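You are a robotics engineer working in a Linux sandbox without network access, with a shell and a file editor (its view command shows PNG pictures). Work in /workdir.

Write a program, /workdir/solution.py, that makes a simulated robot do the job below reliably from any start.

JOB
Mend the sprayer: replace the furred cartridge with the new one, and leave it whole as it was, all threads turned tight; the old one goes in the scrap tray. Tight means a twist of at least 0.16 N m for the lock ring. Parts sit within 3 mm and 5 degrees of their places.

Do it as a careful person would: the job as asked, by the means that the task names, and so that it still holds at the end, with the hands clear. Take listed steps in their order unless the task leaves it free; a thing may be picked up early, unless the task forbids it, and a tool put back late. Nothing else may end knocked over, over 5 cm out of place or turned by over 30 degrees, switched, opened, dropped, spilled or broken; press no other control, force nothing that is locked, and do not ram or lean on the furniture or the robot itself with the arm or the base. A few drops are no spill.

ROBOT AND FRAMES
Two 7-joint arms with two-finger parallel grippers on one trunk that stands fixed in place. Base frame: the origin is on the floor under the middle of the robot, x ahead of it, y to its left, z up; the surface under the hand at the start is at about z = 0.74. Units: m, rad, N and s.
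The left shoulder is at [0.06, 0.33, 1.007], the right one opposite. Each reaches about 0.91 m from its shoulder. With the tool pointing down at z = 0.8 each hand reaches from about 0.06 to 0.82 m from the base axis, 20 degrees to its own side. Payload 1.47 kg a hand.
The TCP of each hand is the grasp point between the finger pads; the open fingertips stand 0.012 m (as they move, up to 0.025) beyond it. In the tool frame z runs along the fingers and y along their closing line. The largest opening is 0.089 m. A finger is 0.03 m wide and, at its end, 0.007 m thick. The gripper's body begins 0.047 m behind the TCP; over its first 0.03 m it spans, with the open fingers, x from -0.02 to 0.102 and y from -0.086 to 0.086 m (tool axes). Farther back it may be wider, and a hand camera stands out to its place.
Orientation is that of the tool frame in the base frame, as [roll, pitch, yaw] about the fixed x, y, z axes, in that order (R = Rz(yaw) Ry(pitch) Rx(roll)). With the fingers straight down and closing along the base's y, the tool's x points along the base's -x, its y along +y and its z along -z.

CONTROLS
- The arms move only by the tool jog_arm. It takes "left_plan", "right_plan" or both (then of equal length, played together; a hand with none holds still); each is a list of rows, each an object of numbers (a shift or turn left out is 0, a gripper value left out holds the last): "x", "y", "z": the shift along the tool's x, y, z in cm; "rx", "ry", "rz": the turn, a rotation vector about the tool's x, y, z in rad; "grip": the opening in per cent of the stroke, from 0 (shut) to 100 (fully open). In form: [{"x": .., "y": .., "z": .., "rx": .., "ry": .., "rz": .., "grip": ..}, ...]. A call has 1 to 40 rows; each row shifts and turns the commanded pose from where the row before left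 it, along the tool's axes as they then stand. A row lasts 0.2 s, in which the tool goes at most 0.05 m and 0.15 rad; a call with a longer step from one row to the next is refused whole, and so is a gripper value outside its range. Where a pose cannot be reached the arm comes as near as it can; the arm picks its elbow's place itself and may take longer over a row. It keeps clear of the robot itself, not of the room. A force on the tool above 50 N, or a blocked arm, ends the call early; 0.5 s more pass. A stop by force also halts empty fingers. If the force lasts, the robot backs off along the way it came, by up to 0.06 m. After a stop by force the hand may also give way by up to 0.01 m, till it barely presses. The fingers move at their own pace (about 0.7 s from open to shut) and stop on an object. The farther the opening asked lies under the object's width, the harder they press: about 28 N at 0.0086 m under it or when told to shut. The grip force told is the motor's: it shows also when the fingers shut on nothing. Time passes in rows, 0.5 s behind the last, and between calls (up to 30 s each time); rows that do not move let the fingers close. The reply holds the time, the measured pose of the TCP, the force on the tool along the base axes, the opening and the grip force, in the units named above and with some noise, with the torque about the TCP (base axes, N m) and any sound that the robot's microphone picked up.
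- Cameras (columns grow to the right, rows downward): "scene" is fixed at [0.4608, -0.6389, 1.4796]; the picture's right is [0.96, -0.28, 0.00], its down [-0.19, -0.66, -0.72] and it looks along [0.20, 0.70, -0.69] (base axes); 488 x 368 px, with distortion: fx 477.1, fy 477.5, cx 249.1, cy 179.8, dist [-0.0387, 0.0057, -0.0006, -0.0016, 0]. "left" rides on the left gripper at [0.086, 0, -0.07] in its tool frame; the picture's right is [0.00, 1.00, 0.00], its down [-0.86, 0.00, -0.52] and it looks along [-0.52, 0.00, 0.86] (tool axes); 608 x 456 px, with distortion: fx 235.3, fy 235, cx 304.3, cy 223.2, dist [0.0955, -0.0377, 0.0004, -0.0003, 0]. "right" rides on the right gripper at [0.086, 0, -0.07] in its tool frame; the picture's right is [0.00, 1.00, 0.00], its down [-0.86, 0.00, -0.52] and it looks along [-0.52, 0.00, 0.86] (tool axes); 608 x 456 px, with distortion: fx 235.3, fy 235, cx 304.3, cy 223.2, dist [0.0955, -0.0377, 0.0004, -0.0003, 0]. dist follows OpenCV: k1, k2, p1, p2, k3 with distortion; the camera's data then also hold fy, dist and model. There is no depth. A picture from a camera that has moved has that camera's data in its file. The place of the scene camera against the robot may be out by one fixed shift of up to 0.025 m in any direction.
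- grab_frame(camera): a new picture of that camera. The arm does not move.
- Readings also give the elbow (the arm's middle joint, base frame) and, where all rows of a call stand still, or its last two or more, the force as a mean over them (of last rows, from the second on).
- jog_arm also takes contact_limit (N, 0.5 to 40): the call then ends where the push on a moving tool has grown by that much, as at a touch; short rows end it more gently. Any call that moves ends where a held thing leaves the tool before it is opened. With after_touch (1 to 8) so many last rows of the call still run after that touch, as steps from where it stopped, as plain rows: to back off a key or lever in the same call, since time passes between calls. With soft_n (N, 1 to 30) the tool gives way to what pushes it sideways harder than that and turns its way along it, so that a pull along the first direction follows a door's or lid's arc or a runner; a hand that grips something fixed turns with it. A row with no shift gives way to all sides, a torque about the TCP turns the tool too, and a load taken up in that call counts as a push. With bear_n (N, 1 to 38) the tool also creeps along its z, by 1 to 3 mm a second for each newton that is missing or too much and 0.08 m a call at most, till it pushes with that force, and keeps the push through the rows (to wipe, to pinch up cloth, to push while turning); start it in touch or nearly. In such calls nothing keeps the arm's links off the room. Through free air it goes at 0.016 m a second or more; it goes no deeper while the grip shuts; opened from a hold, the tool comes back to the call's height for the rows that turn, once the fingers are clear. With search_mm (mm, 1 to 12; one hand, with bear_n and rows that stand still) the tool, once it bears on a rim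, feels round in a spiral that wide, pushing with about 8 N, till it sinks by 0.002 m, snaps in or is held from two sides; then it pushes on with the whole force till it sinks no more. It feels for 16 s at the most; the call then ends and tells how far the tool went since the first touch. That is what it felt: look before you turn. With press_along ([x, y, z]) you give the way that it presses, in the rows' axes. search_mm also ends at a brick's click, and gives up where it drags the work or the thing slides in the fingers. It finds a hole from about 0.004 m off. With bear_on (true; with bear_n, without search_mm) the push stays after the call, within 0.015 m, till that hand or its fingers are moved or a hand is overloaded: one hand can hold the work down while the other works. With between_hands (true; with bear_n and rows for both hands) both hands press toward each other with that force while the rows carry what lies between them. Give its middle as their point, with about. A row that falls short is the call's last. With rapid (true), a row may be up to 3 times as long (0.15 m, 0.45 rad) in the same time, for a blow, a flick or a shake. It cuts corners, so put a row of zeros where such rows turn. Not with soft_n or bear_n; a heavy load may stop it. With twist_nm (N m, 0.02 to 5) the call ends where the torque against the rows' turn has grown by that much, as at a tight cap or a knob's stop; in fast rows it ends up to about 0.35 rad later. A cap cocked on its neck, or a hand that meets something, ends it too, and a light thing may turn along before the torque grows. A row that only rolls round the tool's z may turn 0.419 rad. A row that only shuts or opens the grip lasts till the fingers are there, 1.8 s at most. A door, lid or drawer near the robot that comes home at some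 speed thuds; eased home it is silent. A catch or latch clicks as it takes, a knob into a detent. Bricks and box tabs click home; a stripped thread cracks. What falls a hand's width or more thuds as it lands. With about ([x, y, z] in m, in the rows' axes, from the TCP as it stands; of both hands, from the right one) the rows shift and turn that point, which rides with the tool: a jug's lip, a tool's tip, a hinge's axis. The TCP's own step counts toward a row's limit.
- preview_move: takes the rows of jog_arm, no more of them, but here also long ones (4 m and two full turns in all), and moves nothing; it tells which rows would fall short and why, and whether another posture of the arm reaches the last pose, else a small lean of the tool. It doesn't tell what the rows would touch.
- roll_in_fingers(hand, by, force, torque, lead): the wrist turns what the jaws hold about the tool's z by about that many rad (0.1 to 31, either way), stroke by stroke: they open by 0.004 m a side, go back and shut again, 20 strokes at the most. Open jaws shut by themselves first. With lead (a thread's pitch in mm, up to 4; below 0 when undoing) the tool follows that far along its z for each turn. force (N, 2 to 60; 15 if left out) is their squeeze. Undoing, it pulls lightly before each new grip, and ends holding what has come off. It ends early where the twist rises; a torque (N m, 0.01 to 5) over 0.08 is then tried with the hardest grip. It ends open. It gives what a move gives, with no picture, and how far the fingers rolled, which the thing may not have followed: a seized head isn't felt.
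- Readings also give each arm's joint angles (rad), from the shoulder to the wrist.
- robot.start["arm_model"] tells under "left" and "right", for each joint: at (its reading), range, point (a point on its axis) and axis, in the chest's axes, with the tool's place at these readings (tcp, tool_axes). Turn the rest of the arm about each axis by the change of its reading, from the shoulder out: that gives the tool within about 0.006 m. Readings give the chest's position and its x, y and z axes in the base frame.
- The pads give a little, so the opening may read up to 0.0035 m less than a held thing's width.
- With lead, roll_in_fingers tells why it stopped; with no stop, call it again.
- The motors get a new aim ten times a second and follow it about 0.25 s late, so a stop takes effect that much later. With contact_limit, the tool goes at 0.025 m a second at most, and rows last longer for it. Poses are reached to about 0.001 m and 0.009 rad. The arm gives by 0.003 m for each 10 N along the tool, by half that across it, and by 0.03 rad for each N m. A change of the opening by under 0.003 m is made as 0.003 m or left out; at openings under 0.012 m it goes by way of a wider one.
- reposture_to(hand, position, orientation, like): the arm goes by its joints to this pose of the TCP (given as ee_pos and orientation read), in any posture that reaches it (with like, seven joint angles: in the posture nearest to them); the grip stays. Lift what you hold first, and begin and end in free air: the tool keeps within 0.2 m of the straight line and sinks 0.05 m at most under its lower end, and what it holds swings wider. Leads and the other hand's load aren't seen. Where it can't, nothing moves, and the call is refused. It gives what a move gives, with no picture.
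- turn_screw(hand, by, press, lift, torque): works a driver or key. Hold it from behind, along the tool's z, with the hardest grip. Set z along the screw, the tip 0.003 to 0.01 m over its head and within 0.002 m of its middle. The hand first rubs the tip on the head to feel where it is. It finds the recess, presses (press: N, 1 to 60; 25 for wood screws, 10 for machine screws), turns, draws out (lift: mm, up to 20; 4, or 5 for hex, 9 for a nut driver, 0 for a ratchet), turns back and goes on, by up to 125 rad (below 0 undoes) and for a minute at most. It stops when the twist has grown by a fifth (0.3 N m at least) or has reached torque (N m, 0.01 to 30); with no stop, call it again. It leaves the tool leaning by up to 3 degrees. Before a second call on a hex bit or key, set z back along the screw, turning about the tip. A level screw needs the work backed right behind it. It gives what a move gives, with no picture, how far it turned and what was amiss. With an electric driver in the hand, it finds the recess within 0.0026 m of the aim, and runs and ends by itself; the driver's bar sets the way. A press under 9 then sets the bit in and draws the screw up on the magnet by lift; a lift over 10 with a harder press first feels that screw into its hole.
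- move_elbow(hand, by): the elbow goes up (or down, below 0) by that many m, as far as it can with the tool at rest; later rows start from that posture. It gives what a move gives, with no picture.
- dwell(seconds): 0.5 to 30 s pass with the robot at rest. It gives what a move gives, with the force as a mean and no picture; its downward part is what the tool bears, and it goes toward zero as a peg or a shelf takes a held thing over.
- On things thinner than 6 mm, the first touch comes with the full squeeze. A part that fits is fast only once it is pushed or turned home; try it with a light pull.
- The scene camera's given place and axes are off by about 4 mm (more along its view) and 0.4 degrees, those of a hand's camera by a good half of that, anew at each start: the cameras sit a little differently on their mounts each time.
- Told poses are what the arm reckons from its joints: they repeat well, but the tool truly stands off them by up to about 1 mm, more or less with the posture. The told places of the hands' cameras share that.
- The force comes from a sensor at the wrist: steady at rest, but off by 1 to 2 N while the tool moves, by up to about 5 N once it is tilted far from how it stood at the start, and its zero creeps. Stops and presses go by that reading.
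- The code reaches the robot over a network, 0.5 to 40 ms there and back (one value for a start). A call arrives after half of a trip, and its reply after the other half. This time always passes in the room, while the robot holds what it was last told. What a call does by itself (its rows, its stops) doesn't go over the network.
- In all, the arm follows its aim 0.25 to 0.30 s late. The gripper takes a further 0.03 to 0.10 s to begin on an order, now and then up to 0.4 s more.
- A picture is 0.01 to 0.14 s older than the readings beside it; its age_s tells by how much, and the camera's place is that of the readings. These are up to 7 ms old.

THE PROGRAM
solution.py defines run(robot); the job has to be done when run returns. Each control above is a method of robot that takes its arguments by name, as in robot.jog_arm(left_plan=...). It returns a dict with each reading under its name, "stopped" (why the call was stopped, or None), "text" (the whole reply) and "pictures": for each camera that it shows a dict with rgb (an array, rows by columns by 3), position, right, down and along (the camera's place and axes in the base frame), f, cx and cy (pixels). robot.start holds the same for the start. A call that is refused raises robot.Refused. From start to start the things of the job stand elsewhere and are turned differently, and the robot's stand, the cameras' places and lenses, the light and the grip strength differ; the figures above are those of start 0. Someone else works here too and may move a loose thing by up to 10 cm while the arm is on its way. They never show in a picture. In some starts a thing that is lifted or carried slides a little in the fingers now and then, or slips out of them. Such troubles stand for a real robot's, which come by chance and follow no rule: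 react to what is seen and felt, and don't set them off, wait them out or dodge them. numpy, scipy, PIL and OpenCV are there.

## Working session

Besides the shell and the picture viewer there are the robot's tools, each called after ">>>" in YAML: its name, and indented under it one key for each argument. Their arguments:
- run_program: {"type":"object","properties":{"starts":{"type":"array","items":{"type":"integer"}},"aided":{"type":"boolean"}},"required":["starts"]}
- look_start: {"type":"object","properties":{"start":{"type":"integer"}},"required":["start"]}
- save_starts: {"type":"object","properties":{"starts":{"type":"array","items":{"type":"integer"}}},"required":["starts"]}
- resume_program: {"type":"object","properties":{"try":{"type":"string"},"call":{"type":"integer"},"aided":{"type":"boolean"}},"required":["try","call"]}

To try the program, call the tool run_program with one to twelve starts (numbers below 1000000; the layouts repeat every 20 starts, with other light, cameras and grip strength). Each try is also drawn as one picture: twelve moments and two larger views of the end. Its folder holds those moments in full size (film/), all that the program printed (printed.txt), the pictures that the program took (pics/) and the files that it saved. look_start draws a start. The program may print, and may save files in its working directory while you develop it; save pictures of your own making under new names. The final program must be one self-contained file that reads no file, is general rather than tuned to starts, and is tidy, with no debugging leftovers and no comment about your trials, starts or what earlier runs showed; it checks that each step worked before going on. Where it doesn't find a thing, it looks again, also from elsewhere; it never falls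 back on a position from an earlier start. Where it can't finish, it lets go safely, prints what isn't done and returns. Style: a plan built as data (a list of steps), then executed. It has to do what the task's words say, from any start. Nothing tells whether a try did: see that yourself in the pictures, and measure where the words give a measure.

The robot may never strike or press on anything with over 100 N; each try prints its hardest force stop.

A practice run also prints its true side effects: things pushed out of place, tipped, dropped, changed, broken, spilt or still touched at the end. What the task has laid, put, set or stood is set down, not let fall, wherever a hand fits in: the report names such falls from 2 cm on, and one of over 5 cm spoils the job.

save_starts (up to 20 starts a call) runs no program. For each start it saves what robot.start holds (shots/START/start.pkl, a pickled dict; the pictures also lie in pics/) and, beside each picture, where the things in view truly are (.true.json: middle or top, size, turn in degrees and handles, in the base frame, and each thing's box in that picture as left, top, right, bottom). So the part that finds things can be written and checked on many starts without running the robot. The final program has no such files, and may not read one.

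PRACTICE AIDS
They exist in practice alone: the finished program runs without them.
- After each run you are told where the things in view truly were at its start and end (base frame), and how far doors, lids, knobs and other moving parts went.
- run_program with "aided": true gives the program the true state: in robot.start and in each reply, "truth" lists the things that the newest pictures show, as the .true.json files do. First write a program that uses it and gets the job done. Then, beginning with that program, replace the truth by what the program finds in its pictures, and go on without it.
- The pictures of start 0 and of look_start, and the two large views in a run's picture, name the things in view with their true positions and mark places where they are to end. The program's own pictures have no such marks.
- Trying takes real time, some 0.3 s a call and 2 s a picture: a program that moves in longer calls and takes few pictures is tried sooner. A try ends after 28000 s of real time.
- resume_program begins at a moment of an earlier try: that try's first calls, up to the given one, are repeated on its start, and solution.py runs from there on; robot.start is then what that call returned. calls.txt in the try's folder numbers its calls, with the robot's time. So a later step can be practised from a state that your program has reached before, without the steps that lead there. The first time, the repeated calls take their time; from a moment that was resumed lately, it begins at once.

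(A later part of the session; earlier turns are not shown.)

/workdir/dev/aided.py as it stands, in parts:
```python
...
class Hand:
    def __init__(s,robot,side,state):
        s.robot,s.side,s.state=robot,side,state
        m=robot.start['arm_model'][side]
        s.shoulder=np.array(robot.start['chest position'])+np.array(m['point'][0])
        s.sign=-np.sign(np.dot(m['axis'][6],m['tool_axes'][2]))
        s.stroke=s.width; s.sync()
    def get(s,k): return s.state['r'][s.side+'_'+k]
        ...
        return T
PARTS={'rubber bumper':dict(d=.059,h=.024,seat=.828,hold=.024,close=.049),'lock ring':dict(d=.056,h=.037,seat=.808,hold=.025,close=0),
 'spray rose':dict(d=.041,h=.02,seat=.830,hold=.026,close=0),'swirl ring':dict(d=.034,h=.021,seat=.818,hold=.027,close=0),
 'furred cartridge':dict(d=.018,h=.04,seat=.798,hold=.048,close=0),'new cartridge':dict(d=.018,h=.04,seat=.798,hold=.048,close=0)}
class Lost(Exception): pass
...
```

View /workdir/pics/v.png

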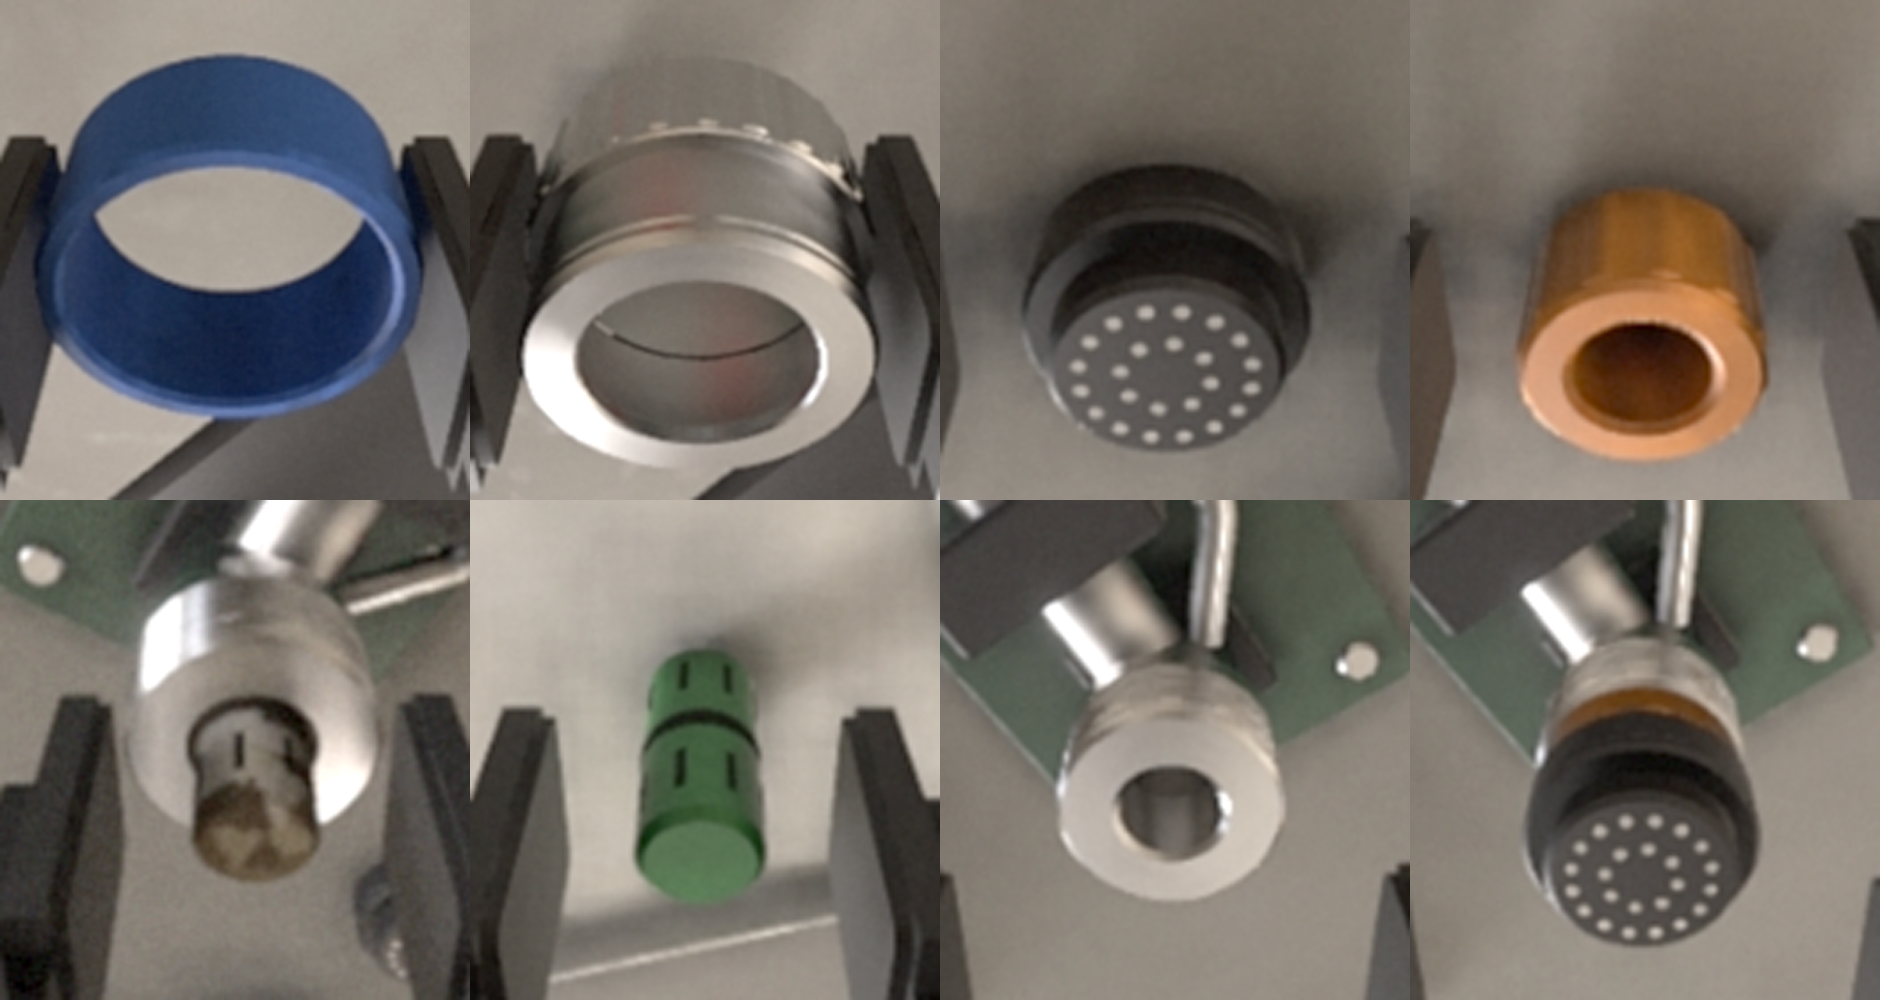

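```bash
cd /workdir && cat > dev/vis.py <<'E'
import cv2
import numpy as np
from scipy.spatial.transform import Rotation

UP = np.array([0.0, 0.0, 1.0])
def turn(v): return Rotation.from_rotvec(v).as_matrix()
def unit(v): return v / (np.linalg.norm(v, axis=-1, keepdims=True) + 1e-12)

def sample(image, pixels):
    flat = pixels.reshape(-1, 2).astype(np.float32)
    count = len(flat)
    flat = np.pad(flat, ((0, -count % 1024), (0, 0))).reshape(-1, 1024, 2)
    values = cv2.remap(image, flat, None, cv2.INTER_LINEAR, borderMode=cv2.BORDER_REPLICATE)
    return values.reshape(-1, *image.shape[2:])[:count].reshape(*pixels.shape[:-1], *image.shape[2:])

class View:
    def __init__(self, picture, mount=None):
        self.picture = picture
        self.mount = np.zeros(6) if mount is None else mount
        self.rgb = picture['rgb'].astype(np.float32)
        self.tone = np.log(self.rgb + 25)
        self.cache = {}
    def camera(self, mount=None):
        mount = self.mount if mount is None else mount
        axes = np.array([self.picture[k] for k in ('right', 'down', 'along')]).T
        return self.picture['position'] + axes @ mount[:3], axes @ turn(mount[3:])
    def project(self, points, mount=None):
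        eye, axes = self.camera(mount)
        local = (points - eye) @ axes
        depth = np.maximum(local[..., 2], 1e-3)
        x, y = local[..., 0] / depth, local[..., 1] / depth
        k1, k2, p1, p2, _ = self.picture['dist']
        r2 = np.minimum(x * x + y * y, 2.6)
        radial = 1 + k1 * r2 + k2 * r2 * r2
        u = x * radial + 2 * p1 * x * y + p2 * (r2 + 2 * x * x)
        v = y * radial + p1 * (r2 + 2 * y * y) + 2 * p2 * x * y
        return np.stack([u * self.picture['f'] + self.picture['cx'], v * self.picture['fy'] + self.picture['cy']], -1)
    def tensor(self, blur):
        if blur not in self.cache:
            smooth = cv2.GaussianBlur(self.tone, (0, 0), blur)
            gy, gx = np.gradient(smooth, axis=(0, 1))
            self.cache[blur] = np.dstack([(gx * gx - gy * gy).mean(2), (2 * gx * gy).mean(2)]) * (blur * blur + 0.8)
        return self.cache[blur]

def outline(shape, centres, axes, eye, count=24):
    """points, tangents, seen, kinds"""
    height = shape['height']
    toward = eye - centres
    rise = (toward * axes).sum(-1, keepdims=True)
    radial = toward - rise * axes
    away = np.linalg.norm(radial, axis=-1, keepdims=True)
    u = unit(radial); v = np.cross(axes, u)
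    rows = []
    for i,(kind, r, h) in enumerate(shape['circles']):
        n = max(8, int(count * r / 0.02)) * (2 if kind == 'dots' else 1)
        angle = np.broadcast_to((np.arange(n) + 0.5) * 2 * np.pi / n, (len(centres), n))
        h = h - height / 2
        facing = np.cos(angle) * away > r
        beyond = np.broadcast_to((rise - h) * np.sign(h) > 0.3 * away, angle.shape)
        seen = {'end': facing | beyond, 'step': facing}.get(kind, beyond)
        rows.append((angle, r + 0 * angle, h + 0 * angle, seen, 0 * angle + (kind == 'dots') * 2, 0*angle+i))
    for i,(r, low, high) in enumerate(shape['sides']):
        n = max(2, int(count * (high - low) / 0.125))
        h = np.tile(low + (np.arange(n) + 0.5) / n * (high - low) - height / 2, 2)
        angle = np.arccos(np.minimum(r / (away+1e-9), 1)) * np.repeat([-1, 1], n)
        rows.append((angle, r + 0 * angle, h + 0 * angle, np.broadcast_to(away > 2 * r, angle.shape), 0 * angle + 1, 0*angle+100+i))
    angle, r, h, seen, kind, ident = (np.hstack(c) for c in zip(*rows))
    c, s = np.cos(angle)[..., None], np.sin(angle)[..., None]
    out = c * u[:, None] + s * v[:, None]
    points = centres[:, None] + h[..., None] * axes[:, None] + r[..., None] * out
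    tangents = np.where(kind[..., None] == 1, axes[:, None], c * v[:, None] - s * u[:, None])
    return points, tangents, seen, kind == 2, ident, out

def normals_of(view, points, tangents):
    pixels = view.project(points)
    along = unit(view.project(points + 1e-4 * tangents) - pixels)
    return pixels, np.stack([along[..., 1], -along[..., 0]], -1)

def edge_score(shape, view, centres, axes, blur, count=24):
    points, tangents, seen, dots,*_ = outline(shape, centres, axes, view.camera()[0], count)
    pixels, n = normals_of(view, points, tangents)
    t = sample(view.tensor(blur), pixels)
    strength = np.sqrt(np.maximum(t[..., 0] * (n[..., 0] ** 2 - n[..., 1] ** 2) + t[..., 1] * 2 * n[..., 0] * n[..., 1], 0))
    seen = seen & ~dots
    return (np.tanh(strength / 0.1) * seen).sum(1) / seen.sum(1)

def match(shape, view, centre, axis, reach):
    points, tangents, seen, dots, ident, out = (a[0] for a in outline(shape, centre[None], axis[None], view.camera()[0], 60))
    points, dots = points[seen], dots[seen]
    pixels, n = normals_of(view, points, tangents[seen])
    steps = np.arange(-5, 5.01, 0.125)
    if 'soft' not in view.cache: view.cache['soft'] = cv2.GaussianBlur(view.rgb, (0, 0), 0.7)
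    line = sample(view.cache['soft'], pixels[:, None] + steps[:, None] * n[:, None])
    level = line.mean((1, 2))[:, None] + 25
    slope = np.linalg.norm(np.roll(line, -6, 1) - np.roll(line, 6, 1), axis=2) / level
    grey = line.mean(2)
    ridge = (grey - np.maximum(np.roll(grey, -20, 1), np.roll(grey, 20, 1))) / level
    response = np.where(dots[:, None], ridge, slope)
    peak = (response >= np.roll(response, 1, 1)) & (response >= np.roll(response, -1, 1)) & (abs(steps) <= reach)
    merit = peak * np.tanh(np.maximum(response, 0) / 0.5) * np.exp(-0.5 * (steps / reach) ** 2)
    best = merit.argmax(1)
    found = response[np.arange(len(best)), best] * (merit.max(1) > 0)
    weight = np.clip((found - 0.06) / 0.25, 0, 1)
    return points, pixels + steps[best][:, None] * n, n, weight, ident[seen], out[seen]

def refine(shape, views, centre, axis, slack, reaches=(3, 2, 1.5, 1.5), calibrate=False):
    """slack: sigma for x,y,z, tilt x3"""
    prior = np.r_[slack, [0.003] * 3, [0.006] * 3][:12 if calibrate else 6]
    x = np.zeros(len(prior))
    c0, a0 = centre, axis
    for reach in reaches:
        found = [match(shape, v, centre, axis, reach) for v in views]
        x0 = x.copy()
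        def misfit(x):
            R = turn(x[3:6]) @ turn(x0[3:6]).T
            return np.hstack([((v.project(c0 + x[:3] + (p - centre) @ R.T, x[6:] if calibrate else None) - t) * n).sum(1) for v, (p, t, n, *_) in zip(views, found)])
        weight = np.hstack([f[3] for f in found])
        r0 = misfit(x)
        J = np.stack([(misfit(x + d * 1e-5) - r0) / 1e-5 for d in np.eye(len(x))], 1) * prior
        r = r0
        for _ in range(6):
            w = weight / (1 + (r / (0.35 * reach)) ** 2)
            step = np.linalg.solve(J.T @ (J * w[:, None]) + np.eye(len(x)), -J.T @ (w * r0) - x / prior)
            r = r0 + J @ step
        x = x + step * prior
        centre, axis = c0 + x[:3], turn(x[3:6]) @ a0
        if calibrate:
            for v in views: v.mount = x[6:].copy()
    return centre, axis, float((weight * (abs(r) < 0.8)).mean())

mm = lambda *a: tuple(x / 1000 if not isinstance(x, str) else x for x in a)
SHAPES = {
 'rubber bumper': dict(height=.024, circles=[mm('end',29.5,0),mm('end',29.5,23.5),mm('hole',25,24),mm('hole',25,0)], sides=[mm(29.5,0,24)]),
 'lock ring': dict(height=.037, circles=[mm('end',28,0),mm('step',28,17),mm('end',25,37),mm('hole',17.2,37)], sides=[mm(28,0,17),mm(25,19,37)]),
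 'spray rose': dict(height=.020, circles=[mm('end',20.5,0),mm('step',20.5,11),mm('end',16.5,20),mm('dots',13,20),mm('dots',7,20)], sides=[mm(20.5,0,11)]),
 'swirl ring': dict(height=.021, circles=[mm('end',17,0),mm('end',17,20.5),mm('hole',10.5,21),mm('hole',10.5,0)], sides=[mm(17,0,21)]),
 'new cartridge': dict(height=.04, circles=[mm('end',8.5,0),mm('end',8.7,39.5)], sides=[mm(9,0,40)]),
 'furred cartridge': dict(height=.04, circles=[mm('end',8.5,0),mm('end',8.7,39.5)], sides=[mm(9,0,40)]),
 'bore': dict(height=.02, circles=[mm('end',20.5,20),mm('hole',10.2,20)], sides=[]),
}
E
cat > dev/data.py <<'E'
import pickle,cv2,numpy as np,glob
np.set_printoptions(precision=2, suppress=True, linewidth=200)
def load(run):
    L=pickle.load(open(run+'/log.pkl','rb'))
    for l in L: l['run']=run
    return L
def pic(l):
    return dict(l['cam'],rgb=cv2.imread(l['run']+'/'+l['file'])[:,:,::-1].copy())
RUNS=sorted(glob.glob('/workdir/runs/015_start*'))+['/workdir/runs/013_start17']
E
cat > dev/t1.py <<'E'
import sys; sys.path.insert(0,'dev')
from vis import *; from data import *
import time
M={}
for run in RUNS:
    L=load(run); cal=[l for l in L if l['tag']=='cal' or (l['name']=='rubber bumper' and l['tag'] in('stackA','stackB'))]
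    S=np.array(cal[0]['truth']['rubber bumper']['centre'])
    t=time.time()
    views=[View(pic(l)) for l in cal]; sh=SHAPES['rubber bumper']
    g=np.array([[x,y,z] for x in np.arange(-6,6.1,1) for y in np.arange(-6,6.1,1) for z in (0,)])/1000
    cs=[S+g[edge_score(sh,v,S+g,np.tile(UP,(len(g),1)),1.0).argmax()] for v in views]
    fits=[refine(sh,[v],c,UP,[.003,.003,1e-5,1e-5,1e-5,1e-5]) for v,c in zip(views,cs)]
    c,a,q=refine(sh,views,S,UP,[.003,.003,1e-5,1e-5,1e-5,1e-5],reaches=(4,4,4,3,3,2,1.5,1.5),calibrate=True)
    f2=np.array([refine(sh,[v],c,UP,[.003,.003,.003,1e-5,1e-5,1e-5])[0]-c for v in views])*1000
    print(run[-8:],cal[0]['side'],(c-S)*1000,'%.2f'%q,views[0].mount[:3]*1000,np.degrees(views[0].mount[3:]),'raw',np.abs([f[0]-S for f in fits]).max(0)*1000,'res',np.abs(f2).max(0),'%.1f'%(time.time()-t))
    M[run]=(cal[0]['side'],views[0].mount,c)
pickle.dump(M,open('dev/mounts.pkl','wb'))
E
python3 dev/t1.py
```

```text
5_start1 left [ 0.51 -0.07  0.  ] 0.31 [-2.09 -4.72 -1.35] [-2.3   1.21  0.17] raw [5.21 3.05 0.  ] res [2.97 1.69 2.14] 1.8
_start10 left [-0.17  0.98  0.  ] 0.74 [-2.09 -0.64  0.01] [ 0.15  0.11 -0.35] raw [2.49 2.83 0.  ] res [0.54 0.27 0.52] 1.7
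_start11 left [0.45 1.13 0.  ] 0.76 [-2.53 -0.34  1.33] [ 0.26  0.36 -0.05] raw [2.69 2.89 0.  ] res [0.36 0.3  0.32] 1.5
_start12 left [-0.92 -0.39 -0.  ] 0.60 [-1.1   1.34 -4.77] [ 0.56 -0.36  0.39] raw [4.39 1.92 0.  ] res [0.32 1.26 1.09] 1.7
_start13 left [0.77 0.08 0.  ] 0.74 [ 1.08 -1.78  0.23] [ 0.18 -0.07 -0.14] raw [4.   3.09 0.  ] res [0.25 0.37 0.45] 1.7
5_start3 left [-0.67  1.22 -0.  ] 0.71 [ 0.28  3.47 -3.26] [-0.04 -0.65 -0.35] raw [4.32 3.6  0.  ] res [0.47 0.81 0.62] 1.1
5_start4 left [-0.58  1.25 -0.  ] 0.79 [-0.41  1.22 -1.38] [0.25 0.05 0.21] raw [1.61 2.43 0.  ] res [0.27 0.25 0.47] 0.9
5_start5 left [ 0.74 -0.39 -0.  ] 0.69 [-0.23  0.52  0.17] [-0.04 -0.31 -0.18] raw [1.55 2.09 0.  ] res [0.84 0.38 1.29] 1.4
5_start6 left [-0.25  0.02 -0.  ] 0.73 [-0.11  0.68 -2.79] [ 0.15 -0.12  0.09] raw [1.79 1.21 0.  ] res [0.33 0.29 0.49] 1.0
5_start7 right [-1.57  0.99 -0.  ] 0.76 [-0.08  1.2  -6.36] [ 0.14  0.19 -0.03] raw [3.84 4.02 0.  ] res [0.67 0.61 0.56] 0.9
5_start8 left [ 0.72  1.85 -0.  ] 0.73 [ 0.6   1.71 -0.57] [ 0.04 -0.16  0.19] raw [2.59 3.32 0.  ] res [0.5  0.52 0.75] 0.9
5_start9 left [-0.72  0.09 -0.  ] 0.70 [ 1.01  1.99 -2.75] [ 0.35  0.09 -0.03] raw [1.78 2.64 0.  ] res [0.35 0.4  0.82] 1.5
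_start17 left [-0.12 -0.43 -0.  ] 0.76 [ 0.91  2.51 -2.49] [ 0.2   0.33 -0.09] raw [3.22 4.   0.  ] res [0.68 0.64 0.8 ] 1.6
```

```bash
cd /workdir && cat > dev/t1.py <<'E'
import sys; sys.path.insert(0,'dev')
from vis import *; from data import *
from scipy.optimize import least_squares
import time
M={}
def blue(v):
    r,g,b=v.rgb.transpose(2,0,1); return np.clip(((b-r)/(b+10)-0.2)/0.2,0,1)
for run in RUNS:
    L=load(run); cal=[l for l in L if l['tag']=='cal' or (l['name']=='rubber bumper' and l['tag'] in('stackA','stackB'))]
    S=np.array(cal[0]['truth']['rubber bumper']['centre'])
    t=time.time()
    views=[View(pic(l)) for l in cal]; sh=SHAPES['rubber bumper']
    g=np.array([[x,y,z] for x in np.arange(-10,10.1,1) for y in np.arange(-10,10.1,1) for z in (-6,-3,0,3,6)])/1000
    ring=np.array([[.0272*np.cos(a),.0272*np.sin(a),.012] for a in np.arange(24)*np.pi/12])
    cs=[S+g[(edge_score(sh,v,S+g,np.tile(UP,(len(g),1)),1.0)+sample(blue(v),v.project(S+g[:,None]+ring)).mean(1)).argmax()] for v in views]
    fits=[refine(sh,[v],c,UP,[.003,.003,.003,1e-5,1e-5,1e-5]) for v,c in zip(views,cs)]
    def res(x): return np.r_[np.hstack([(v.project(np.r_[x[:2],S[2]]+ring[::6],x[2:])-v.project(f[0]+ring[::6])).ravel() for v,f in zip(views,fits)])/2,x[2:5]/0.003,x[5:]/0.005]
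    x=least_squares(res,np.r_[S[:2],np.zeros(6)],x_scale=0.003,loss='soft_l1').x
    for v in views: v.mount=x[2:]
    c=np.r_[x[:2],S[2]]
    f2=np.array([refine(sh,[v],c,UP,[.003,.003,.003,1e-5,1e-5,1e-5])[0]-c for v in views])*1000
    print(run[-8:],cal[0]['side'],(c-S)*1000,'%.2f'%min(f[2] for f in fits),views[0].mount[:3]*1000,np.degrees(views[0].mount[3:]),'res',np.abs(f2).max(0),'%.1f'%(time.time()-t))
    M[run]=(cal[0]['side'],views[0].mount,c)
pickle.dump(M,open('dev/mounts.pkl','wb'))
E
python3 dev/t1.py
cat > dev/t2.py <<'E'
import sys; sys.path.insert(0,'dev')
from vis import *; from data import *
import vis
M=pickle.load(open('dev/mounts.pkl','rb'))
import matplotlib
E
python3 -c "import matplotlib" 
```

```text
5_start1 left [ 0.78 -0.11  0.  ] 0.66 [1.6  2.91 2.5 ] [-0.08 -0.02 -0.02] res [0.82 0.5  1.2 ] 2.4
_start10 left [-0.25  0.98  0.  ] 0.70 [-1.8  -0.98  0.18] [-0.01  0.01 -0.09] res [0.49 0.34 0.58] 2.5
_start11 left [0.41 1.15 0.  ] 0.69 [-1.73 -0.9   1.38] [ 0.02  0.02 -0.04] res [0.31 0.34 0.3 ] 1.7
_start12 left [-1.11 -0.62  0.  ] 0.72 [-2.02  0.14 -4.28] [-0.01  0.   -0.1 ] res [0.69 0.87 1.07] 2.9
_start13 left [0.74 0.09 0.  ] 0.69 [ 0.9  -2.2   0.33] [ 0.    0.02 -0.03] res [0.23 0.37 0.41] 2.9
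5_start3 left [-0.69  1.21  0.  ] 0.74 [-1.07  3.4  -3.09] [-0.08 -0.06 -0.05] res [0.54 0.94 0.7 ] 2.4
5_start4 left [-0.6   1.27  0.  ] 0.72 [-0.28  0.57 -1.25] [-0.01 -0.01  0.06] res [0.3  0.17 0.39] 2.7
5_start5 left [ 0.66 -0.4   0.  ] 0.72 [-0.79  0.52  0.33] [-0.06 -0.05 -0.04] res [0.97 0.5  1.45] 2.7
5_start6 left [-0.25 -0.02  0.  ] 0.71 [-0.36  0.26 -2.66] [-0.02 -0.02  0.03] res [0.33 0.32 0.56] 2.8
5_start7 right [-1.61  0.94  0.  ] 0.74 [ 0.3   0.69 -5.95] [-0.06  0.03 -0.01] res [0.68 0.67 0.75] 2.9
5_start8 left [0.72 1.91 0.  ] 0.75 [ 0.19  1.46 -0.37] [-0.06 -0.02  0.06] res [0.54 0.65 0.9 ] 1.7
5_start9 left [-0.78  0.06  0.  ] 0.66 [ 1.19  1.06 -2.49] [-0.03  0.02 -0.02] res [0.42 0.5  0.93] 1.4
_start17 left [-0.2  -0.41  0.  ] 0.74 [ 1.52  1.92 -2.22] [-0.05  0.07 -0.05] res [0.65 0.71 0.83] 1.4Traceback (most recent call last):
  File "<string>", line 1, in <module>
    import matplotlib
ModuleNotFoundError: No module named 'matplotlib'
```

```bash
cd /workdir && cat > dev/t2.py <<'E'
import sys; sys.path.insert(0,'dev')
from vis import *; from data import *
M=pickle.load(open('dev/mounts.pkl','rb'))
SEAT={'rubber bumper':.828,'lock ring':.808,'spray rose':.830,'swirl ring':.818,'furred cartridge':.798,'new cartridge':.798,'bore':.798}
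rs=np.arange(2,33,0.25)/1000; hs=np.arange(-4,44,0.25)/1000
out=[]
for name in ['rubber bumper','lock ring','spray rose','swirl ring','new cartridge','bore']:
    sh=SHAPES[name]; acc=np.zeros((2,len(hs),len(rs))); n=0
    for run in RUNS[:9]:
        side,mount,S=M[run]
        for l in load(run):
            if l['side']!=side or not(l['name']==name and l['tag'] in('looseB','between','held2','held1') or name=='bore' and l['tag']=='bore'): continue
            if name!='bore':
                if name not in l['truth'] or l['truth'][name]['tilt']>1: continue
                c=np.array(l['truth'][name]['centre'])
                c=c+np.r_[(S-np.round(S,2))[:2],0]
            else: c=np.r_[S[:2],.808]
            v=View(pic(l),mount)
            c,a,q=refine(sh,[v],c,UP,[.001,.001,1e-4,1e-5,1e-5,1e-5])
            e=v.camera()[0]-c; az=np.arctan2(e[1],e[0])
            for k,ang in enumerate([np.linspace(-1.1,1.1,16),np.linspace(1.6,4.68,20)]):
                o=np.stack([np.cos(ang+az),np.sin(ang+az),0*ang],1); t=np.cross(UP,o)
                P=c+(hs[:,None,None,None]-sh['height']/2)*UP+rs[None,:,None,None]*o
                px,nn=normals_of(v,P,t); T=sample(v.tensor(0.5),px)
                s=np.sqrt(np.maximum(T[...,0]*(nn[...,0]**2-nn[...,1]**2)+T[...,1]*2*nn[...,0]*nn[...,1],0))
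                acc[k]+=np.tanh(s/0.12).mean(2)
            n+=1
    acc/=n
    im=np.dstack([acc[0]*0,acc[0],acc[1]])[::-1]*330
    im=cv2.resize(np.clip(im,0,255).astype('uint8'),None,fx=5,fy=3.5,interpolation=cv2.INTER_CUBIC)
    for r in range(5,33,5): x=int((r-2)*20+2); cv2.line(im,(x,0),(x,999),(90,90,90),1); cv2.putText(im,str(r),(x,12),0,.4,(255,255,255))
    for h in range(0,44,5): y=int(im.shape[0]-(h+4)*14-2); cv2.line(im,(0,y),(999,y),(90,90,90),1); cv2.putText(im,str(h),(0,y),0,.4,(255,255,255))
    cv2.putText(im,name,(30,40),0,.6,(255,255,255)); out.append(im)
cv2.imwrite('pics/v.png',np.vstack([np.hstack(out[:3]),np.hstack(out[3:])]))
E
time python3 dev/t2.py
```

```text
real	1m29.242s
user	0m55.870s
sys	0m3.438s
```

View /workdir/pics/v.png

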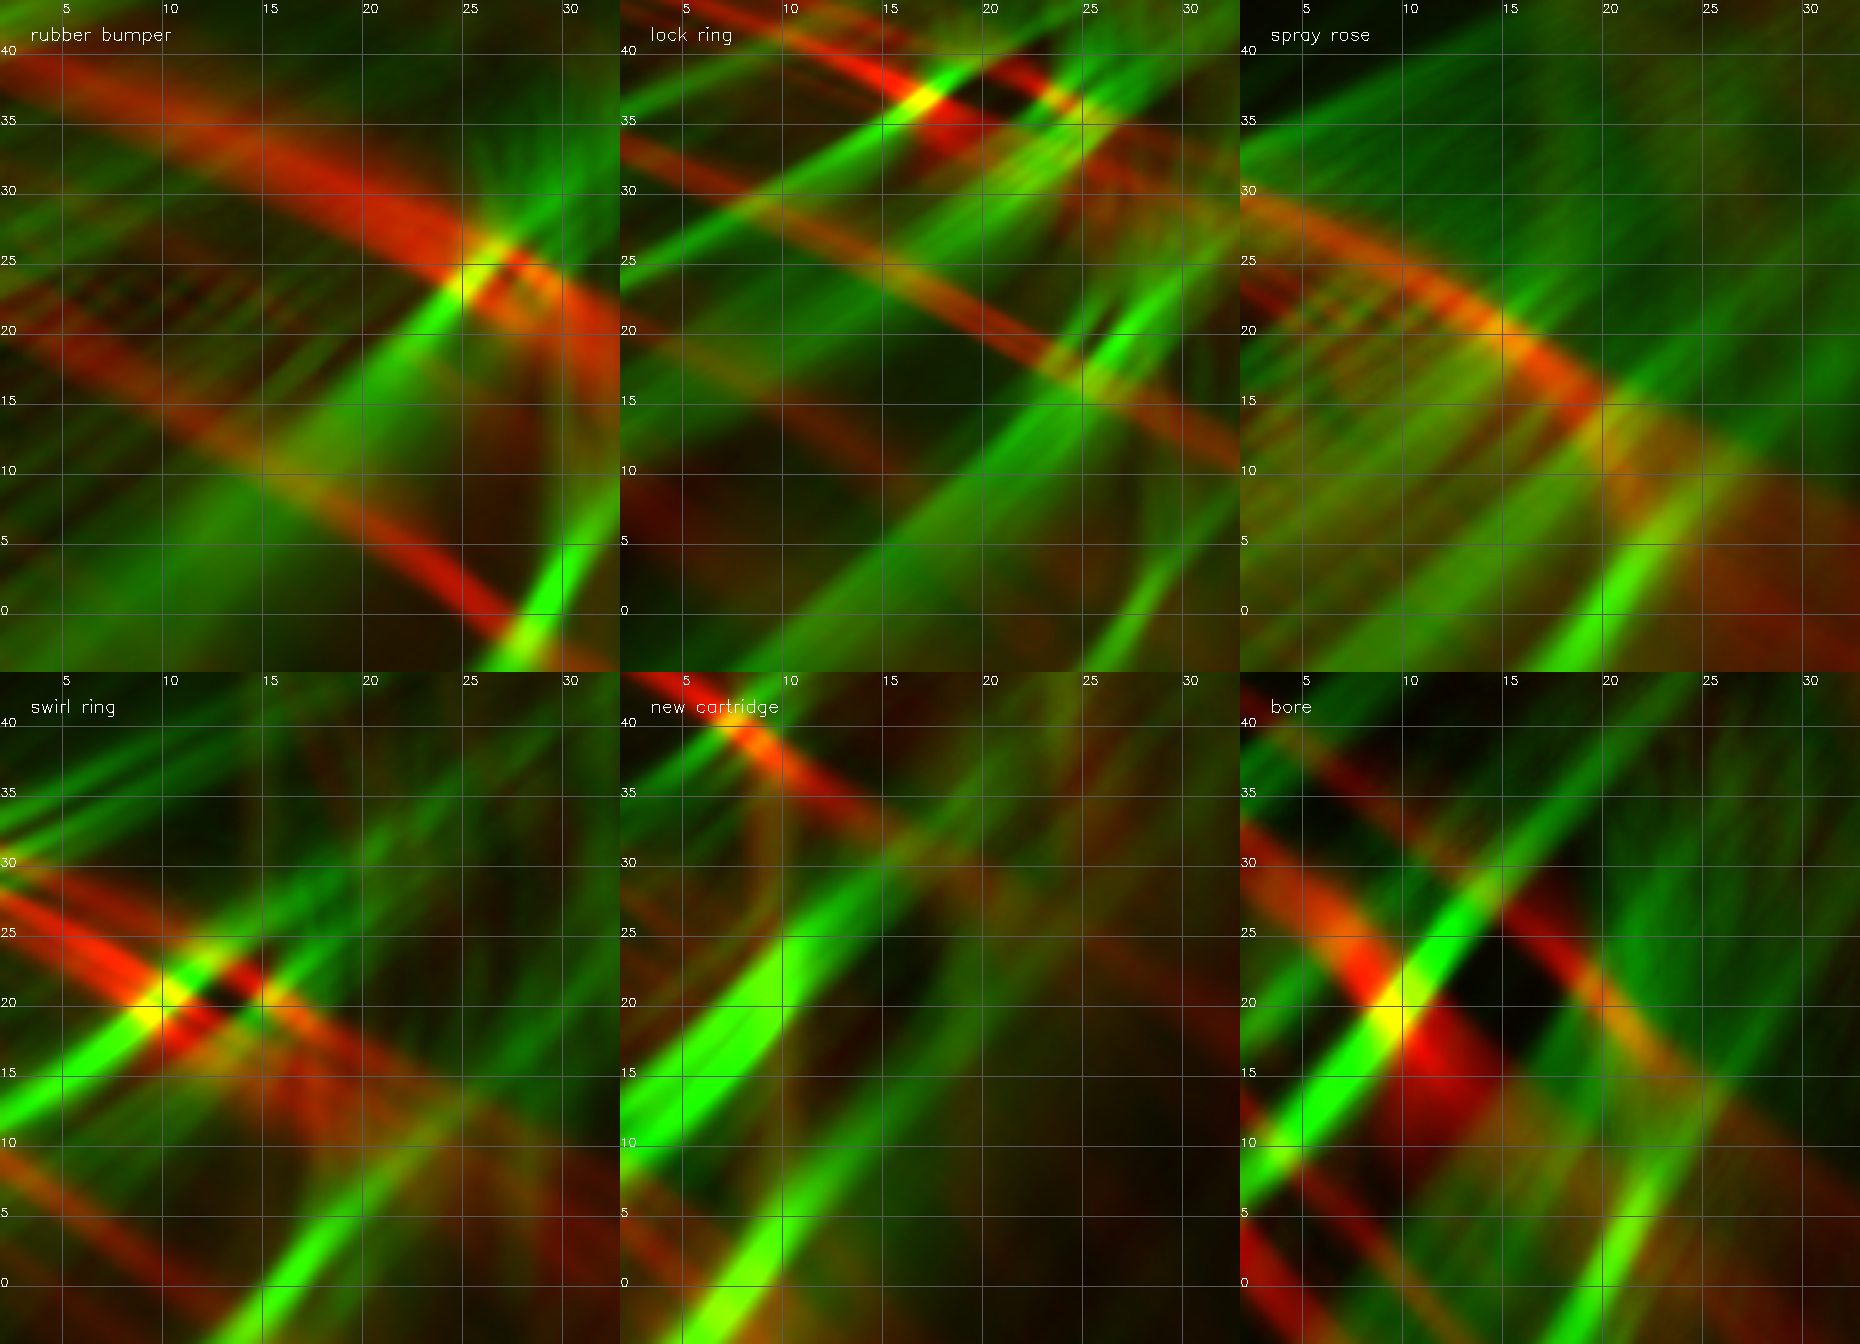

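```bash
cd /workdir && cat > dev/t3.py <<'E'
import sys; sys.path.insert(0,'dev')
from vis import *; from data import *
M=pickle.load(open('dev/mounts.pkl','rb'))
P={'rubber bumper':[('wall',29.5,12),('face',27,24)],'lock ring':[('wall',28,9),('wall',25,27),('face',21,37)],'spray rose':[('wall',20.5,6),('face',10,20)],'swirl ring':[('wall',17,10),('face',13.3,21)],'new cartridge':[('wall',9,33),('face',4,40)],'furred cartridge':[('wall',9,33),('face',4,40)]}
D={}
def add(k,c,ref): 
    c=c/ref; m=c.max(1)+0.1
    D.setdefault(k,[]).append(np.c_[c.mean(1),(c[:,0]-c[:,1])/m,(c[:,2]-c[:,1])/m])
for run in RUNS:
    side,mount,S=M[run]; L=load(run); refs={}; meds=[]
    for l in L:
        im=pic(l)['rgb'].astype(np.float32)
        if l['tag']=='survey': refs[l['side']]=np.median(im[:300:4,::4].reshape(-1,3),0)
        if l['side']!=side or im.shape[1]!=608: continue
        ref=refs[side]; meds.append(np.median(im[:300:4,::4].reshape(-1,3),0)/ref)
        v=View(pic(l),mount); name=l['name']
        if l['tag']=='cal':
            add('plate',sample(v.rgb,v.project(S*[1,1,0]+np.array([[-.03,.02,.745],[-.03,-.02,.745],[0.03,.034,.745],[.08,.034,.745]]))),ref)
        if l['tag']=='survey' and 'scrap tray' in l['truth']:
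            add('red',sample(v.rgb,v.project(np.array(l['truth']['scrap tray']['centre'])+np.random.uniform(-.04,.04,(20,3))*[1,1,0])),ref)
        if l['tag']=='survey' and 'white parts tray' in l['truth']:
            add('white',sample(v.rgb,v.project(np.array(l['truth']['white parts tray']['centre'])+np.random.uniform(-.04,.04,(20,3))*[1,1,0])),ref)
        if l['tag']=='survey': add('table',im[:250:20,::20].reshape(-1,3),ref)
        if name in P and name in l['truth'] and l['tag'] in('looseA','looseB','stackA','stackB','held2','after'):
            c=np.array(l['truth'][name]['centre'])+np.r_[(S-np.round(S,2))[:2],0]; e=v.camera()[0]-c; az=np.arctan2(e[1],e[0])
            for kind,r,h in P[name]:
                if kind=='wall' and l['tag'].endswith('A'): continue
                a=az+(np.linspace(-.9,.9,9) if kind=='wall' else np.arange(12)*np.pi/6)
                add(name+' '+kind+str(h),sample(v.rgb,v.project(c+np.c_[r*np.cos(a),r*np.sin(a),h+0*a]/1000-UP*SHAPES[name]['height']/2)),ref)
    meds=np.array(meds); print(run[-7:],refs[side],'median/ref',np.percentile(meds.mean(1),[0,10,50,90,100]),np.abs(meds[:,0]/meds[:,2]-1).max())
for k in sorted(D):
    a=np.vstack(D[k]); print('%-26s'%k,'lum',np.percentile(a[:,0],[3,50,97]),'r-g',np.percentile(a[:,1],[3,50,97]),'b-g',np.percentile(a[:,2],[3,50,97]))
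E
time python3 dev/t3.py
```

```text
_start1 [111. 107. 101.] median/ref [0.66 0.73 0.83 0.94 1.51] 0.0741992
start10 [91. 87. 86.] median/ref [0.75 0.79 0.9  1.06 1.73] 0.042510092
start11 [115.  98.  88.] median/ref [0.74 0.86 0.95 1.09 1.68] 0.055072427
start12 [91. 88. 82.] median/ref [0.82 0.86 1.   1.07 1.1 ] 0.04395604
start13 [85. 82. 84.] median/ref [0.67 0.8  0.93 1.08 1.56] 0.073428035
_start3 [95. 85. 74.] median/ref [0.72 0.84 0.95 1.11 1.52] 0.03859651
_start4 [99. 92. 85.] median/ref [0.71 0.76 0.85 0.99 1.51] 0.06336087
_start5 [74. 67. 62.] median/ref [0.89 0.92 1.04 1.2  1.54] 0.05110562
_start6 [106.  97.  91.] median/ref [0.69 0.73 0.82 0.97 1.41] 0.05552113
_start7 [110. 100.  88.] median/ref [0.53 0.74 0.86 0.98 1.06] 0.10476196
_start8 [98. 93. 88.] median/ref [0.8  0.86 0.93 1.06 1.68] 0.09045428
_start9 [103.  95.  85.] median/ref [0.63 0.72 0.83 0.98 1.46] 0.06329346
start17 [100.  89.  79.] median/ref [0.72 0.78 0.86 1.02 1.54] 0.06156254
furred cartridge face40    lum [0.17 0.6  1.18] r-g [0.03 0.08 0.17] b-g [-0.21 -0.15 -0.1 ]
furred cartridge wall33    lum [0.04 0.28 1.45] r-g [-0.02  0.14  0.31] b-g [-0.25 -0.12  0.01]
lock ring face37           lum [0.71 1.22 2.58] r-g [-0.07 -0.01  0.02] b-g [-0.02  0.03  0.08]
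lock ring wall27           lum [0.15 0.58 0.88] r-g [-0.05 -0.    0.16] b-g [-0.05 -0.01  0.05]
lock ring wall9            lum [0.22 0.57 0.87] r-g [-0.16 -0.01  0.03] b-g [-0.08 -0.02  0.13]
new cartridge face40       lum [0.25 0.59 0.84] r-g [-0.57 -0.45 -0.19] b-g [-0.45 -0.36 -0.16]
new cartridge wall33       lum [0.04 0.34 0.71] r-g [-0.5  -0.42 -0.16] b-g [-0.47 -0.36 -0.17]
plate                      lum [0.27 0.45 0.87] r-g [-0.24 -0.19  0.02] b-g [-0.13 -0.02  0.5 ]
red                        lum [0.41 0.57 0.66] r-g [0.57 0.61 0.65] b-g [-0.05 -0.03 -0.01]
rubber bumper face24       lum [0.15 0.71 0.96] r-g [-0.22 -0.19 -0.  ] b-g [0.05 0.46 0.49]
rubber bumper wall12       lum [0.26 0.41 0.69] r-g [-0.23 -0.19 -0.14] b-g [0.37 0.43 0.48]
spray rose face20          lum [0.26 0.38 0.83] r-g [-0.05  0.    0.05] b-g [-0.03  0.02  0.06]
spray rose wall6           lum [0.1  0.19 0.38] r-g [-0.06  0.03  0.12] b-g [-0.09 -0.01  0.07]
swirl ring face21          lum [0.45 0.92 1.26] r-g [0.26 0.37 0.41] b-g [-0.36 -0.28 -0.15]
swirl ring wall10          lum [0.23 0.49 0.84] r-g [0.23 0.37 0.41] b-g [-0.36 -0.3  -0.16]
table                      lum [0.39 0.98 1.77] r-g [-0.17 -0.01  0.57] b-g [-0.06 -0.    0.04]
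white                      lum [1.47 1.74 1.93] r-g [-0.04 -0.02 -0.  ] b-g [-0.01  0.01  0.03]
real	0m44.855s
user	0m24.949s
sys	0m1.419s
```

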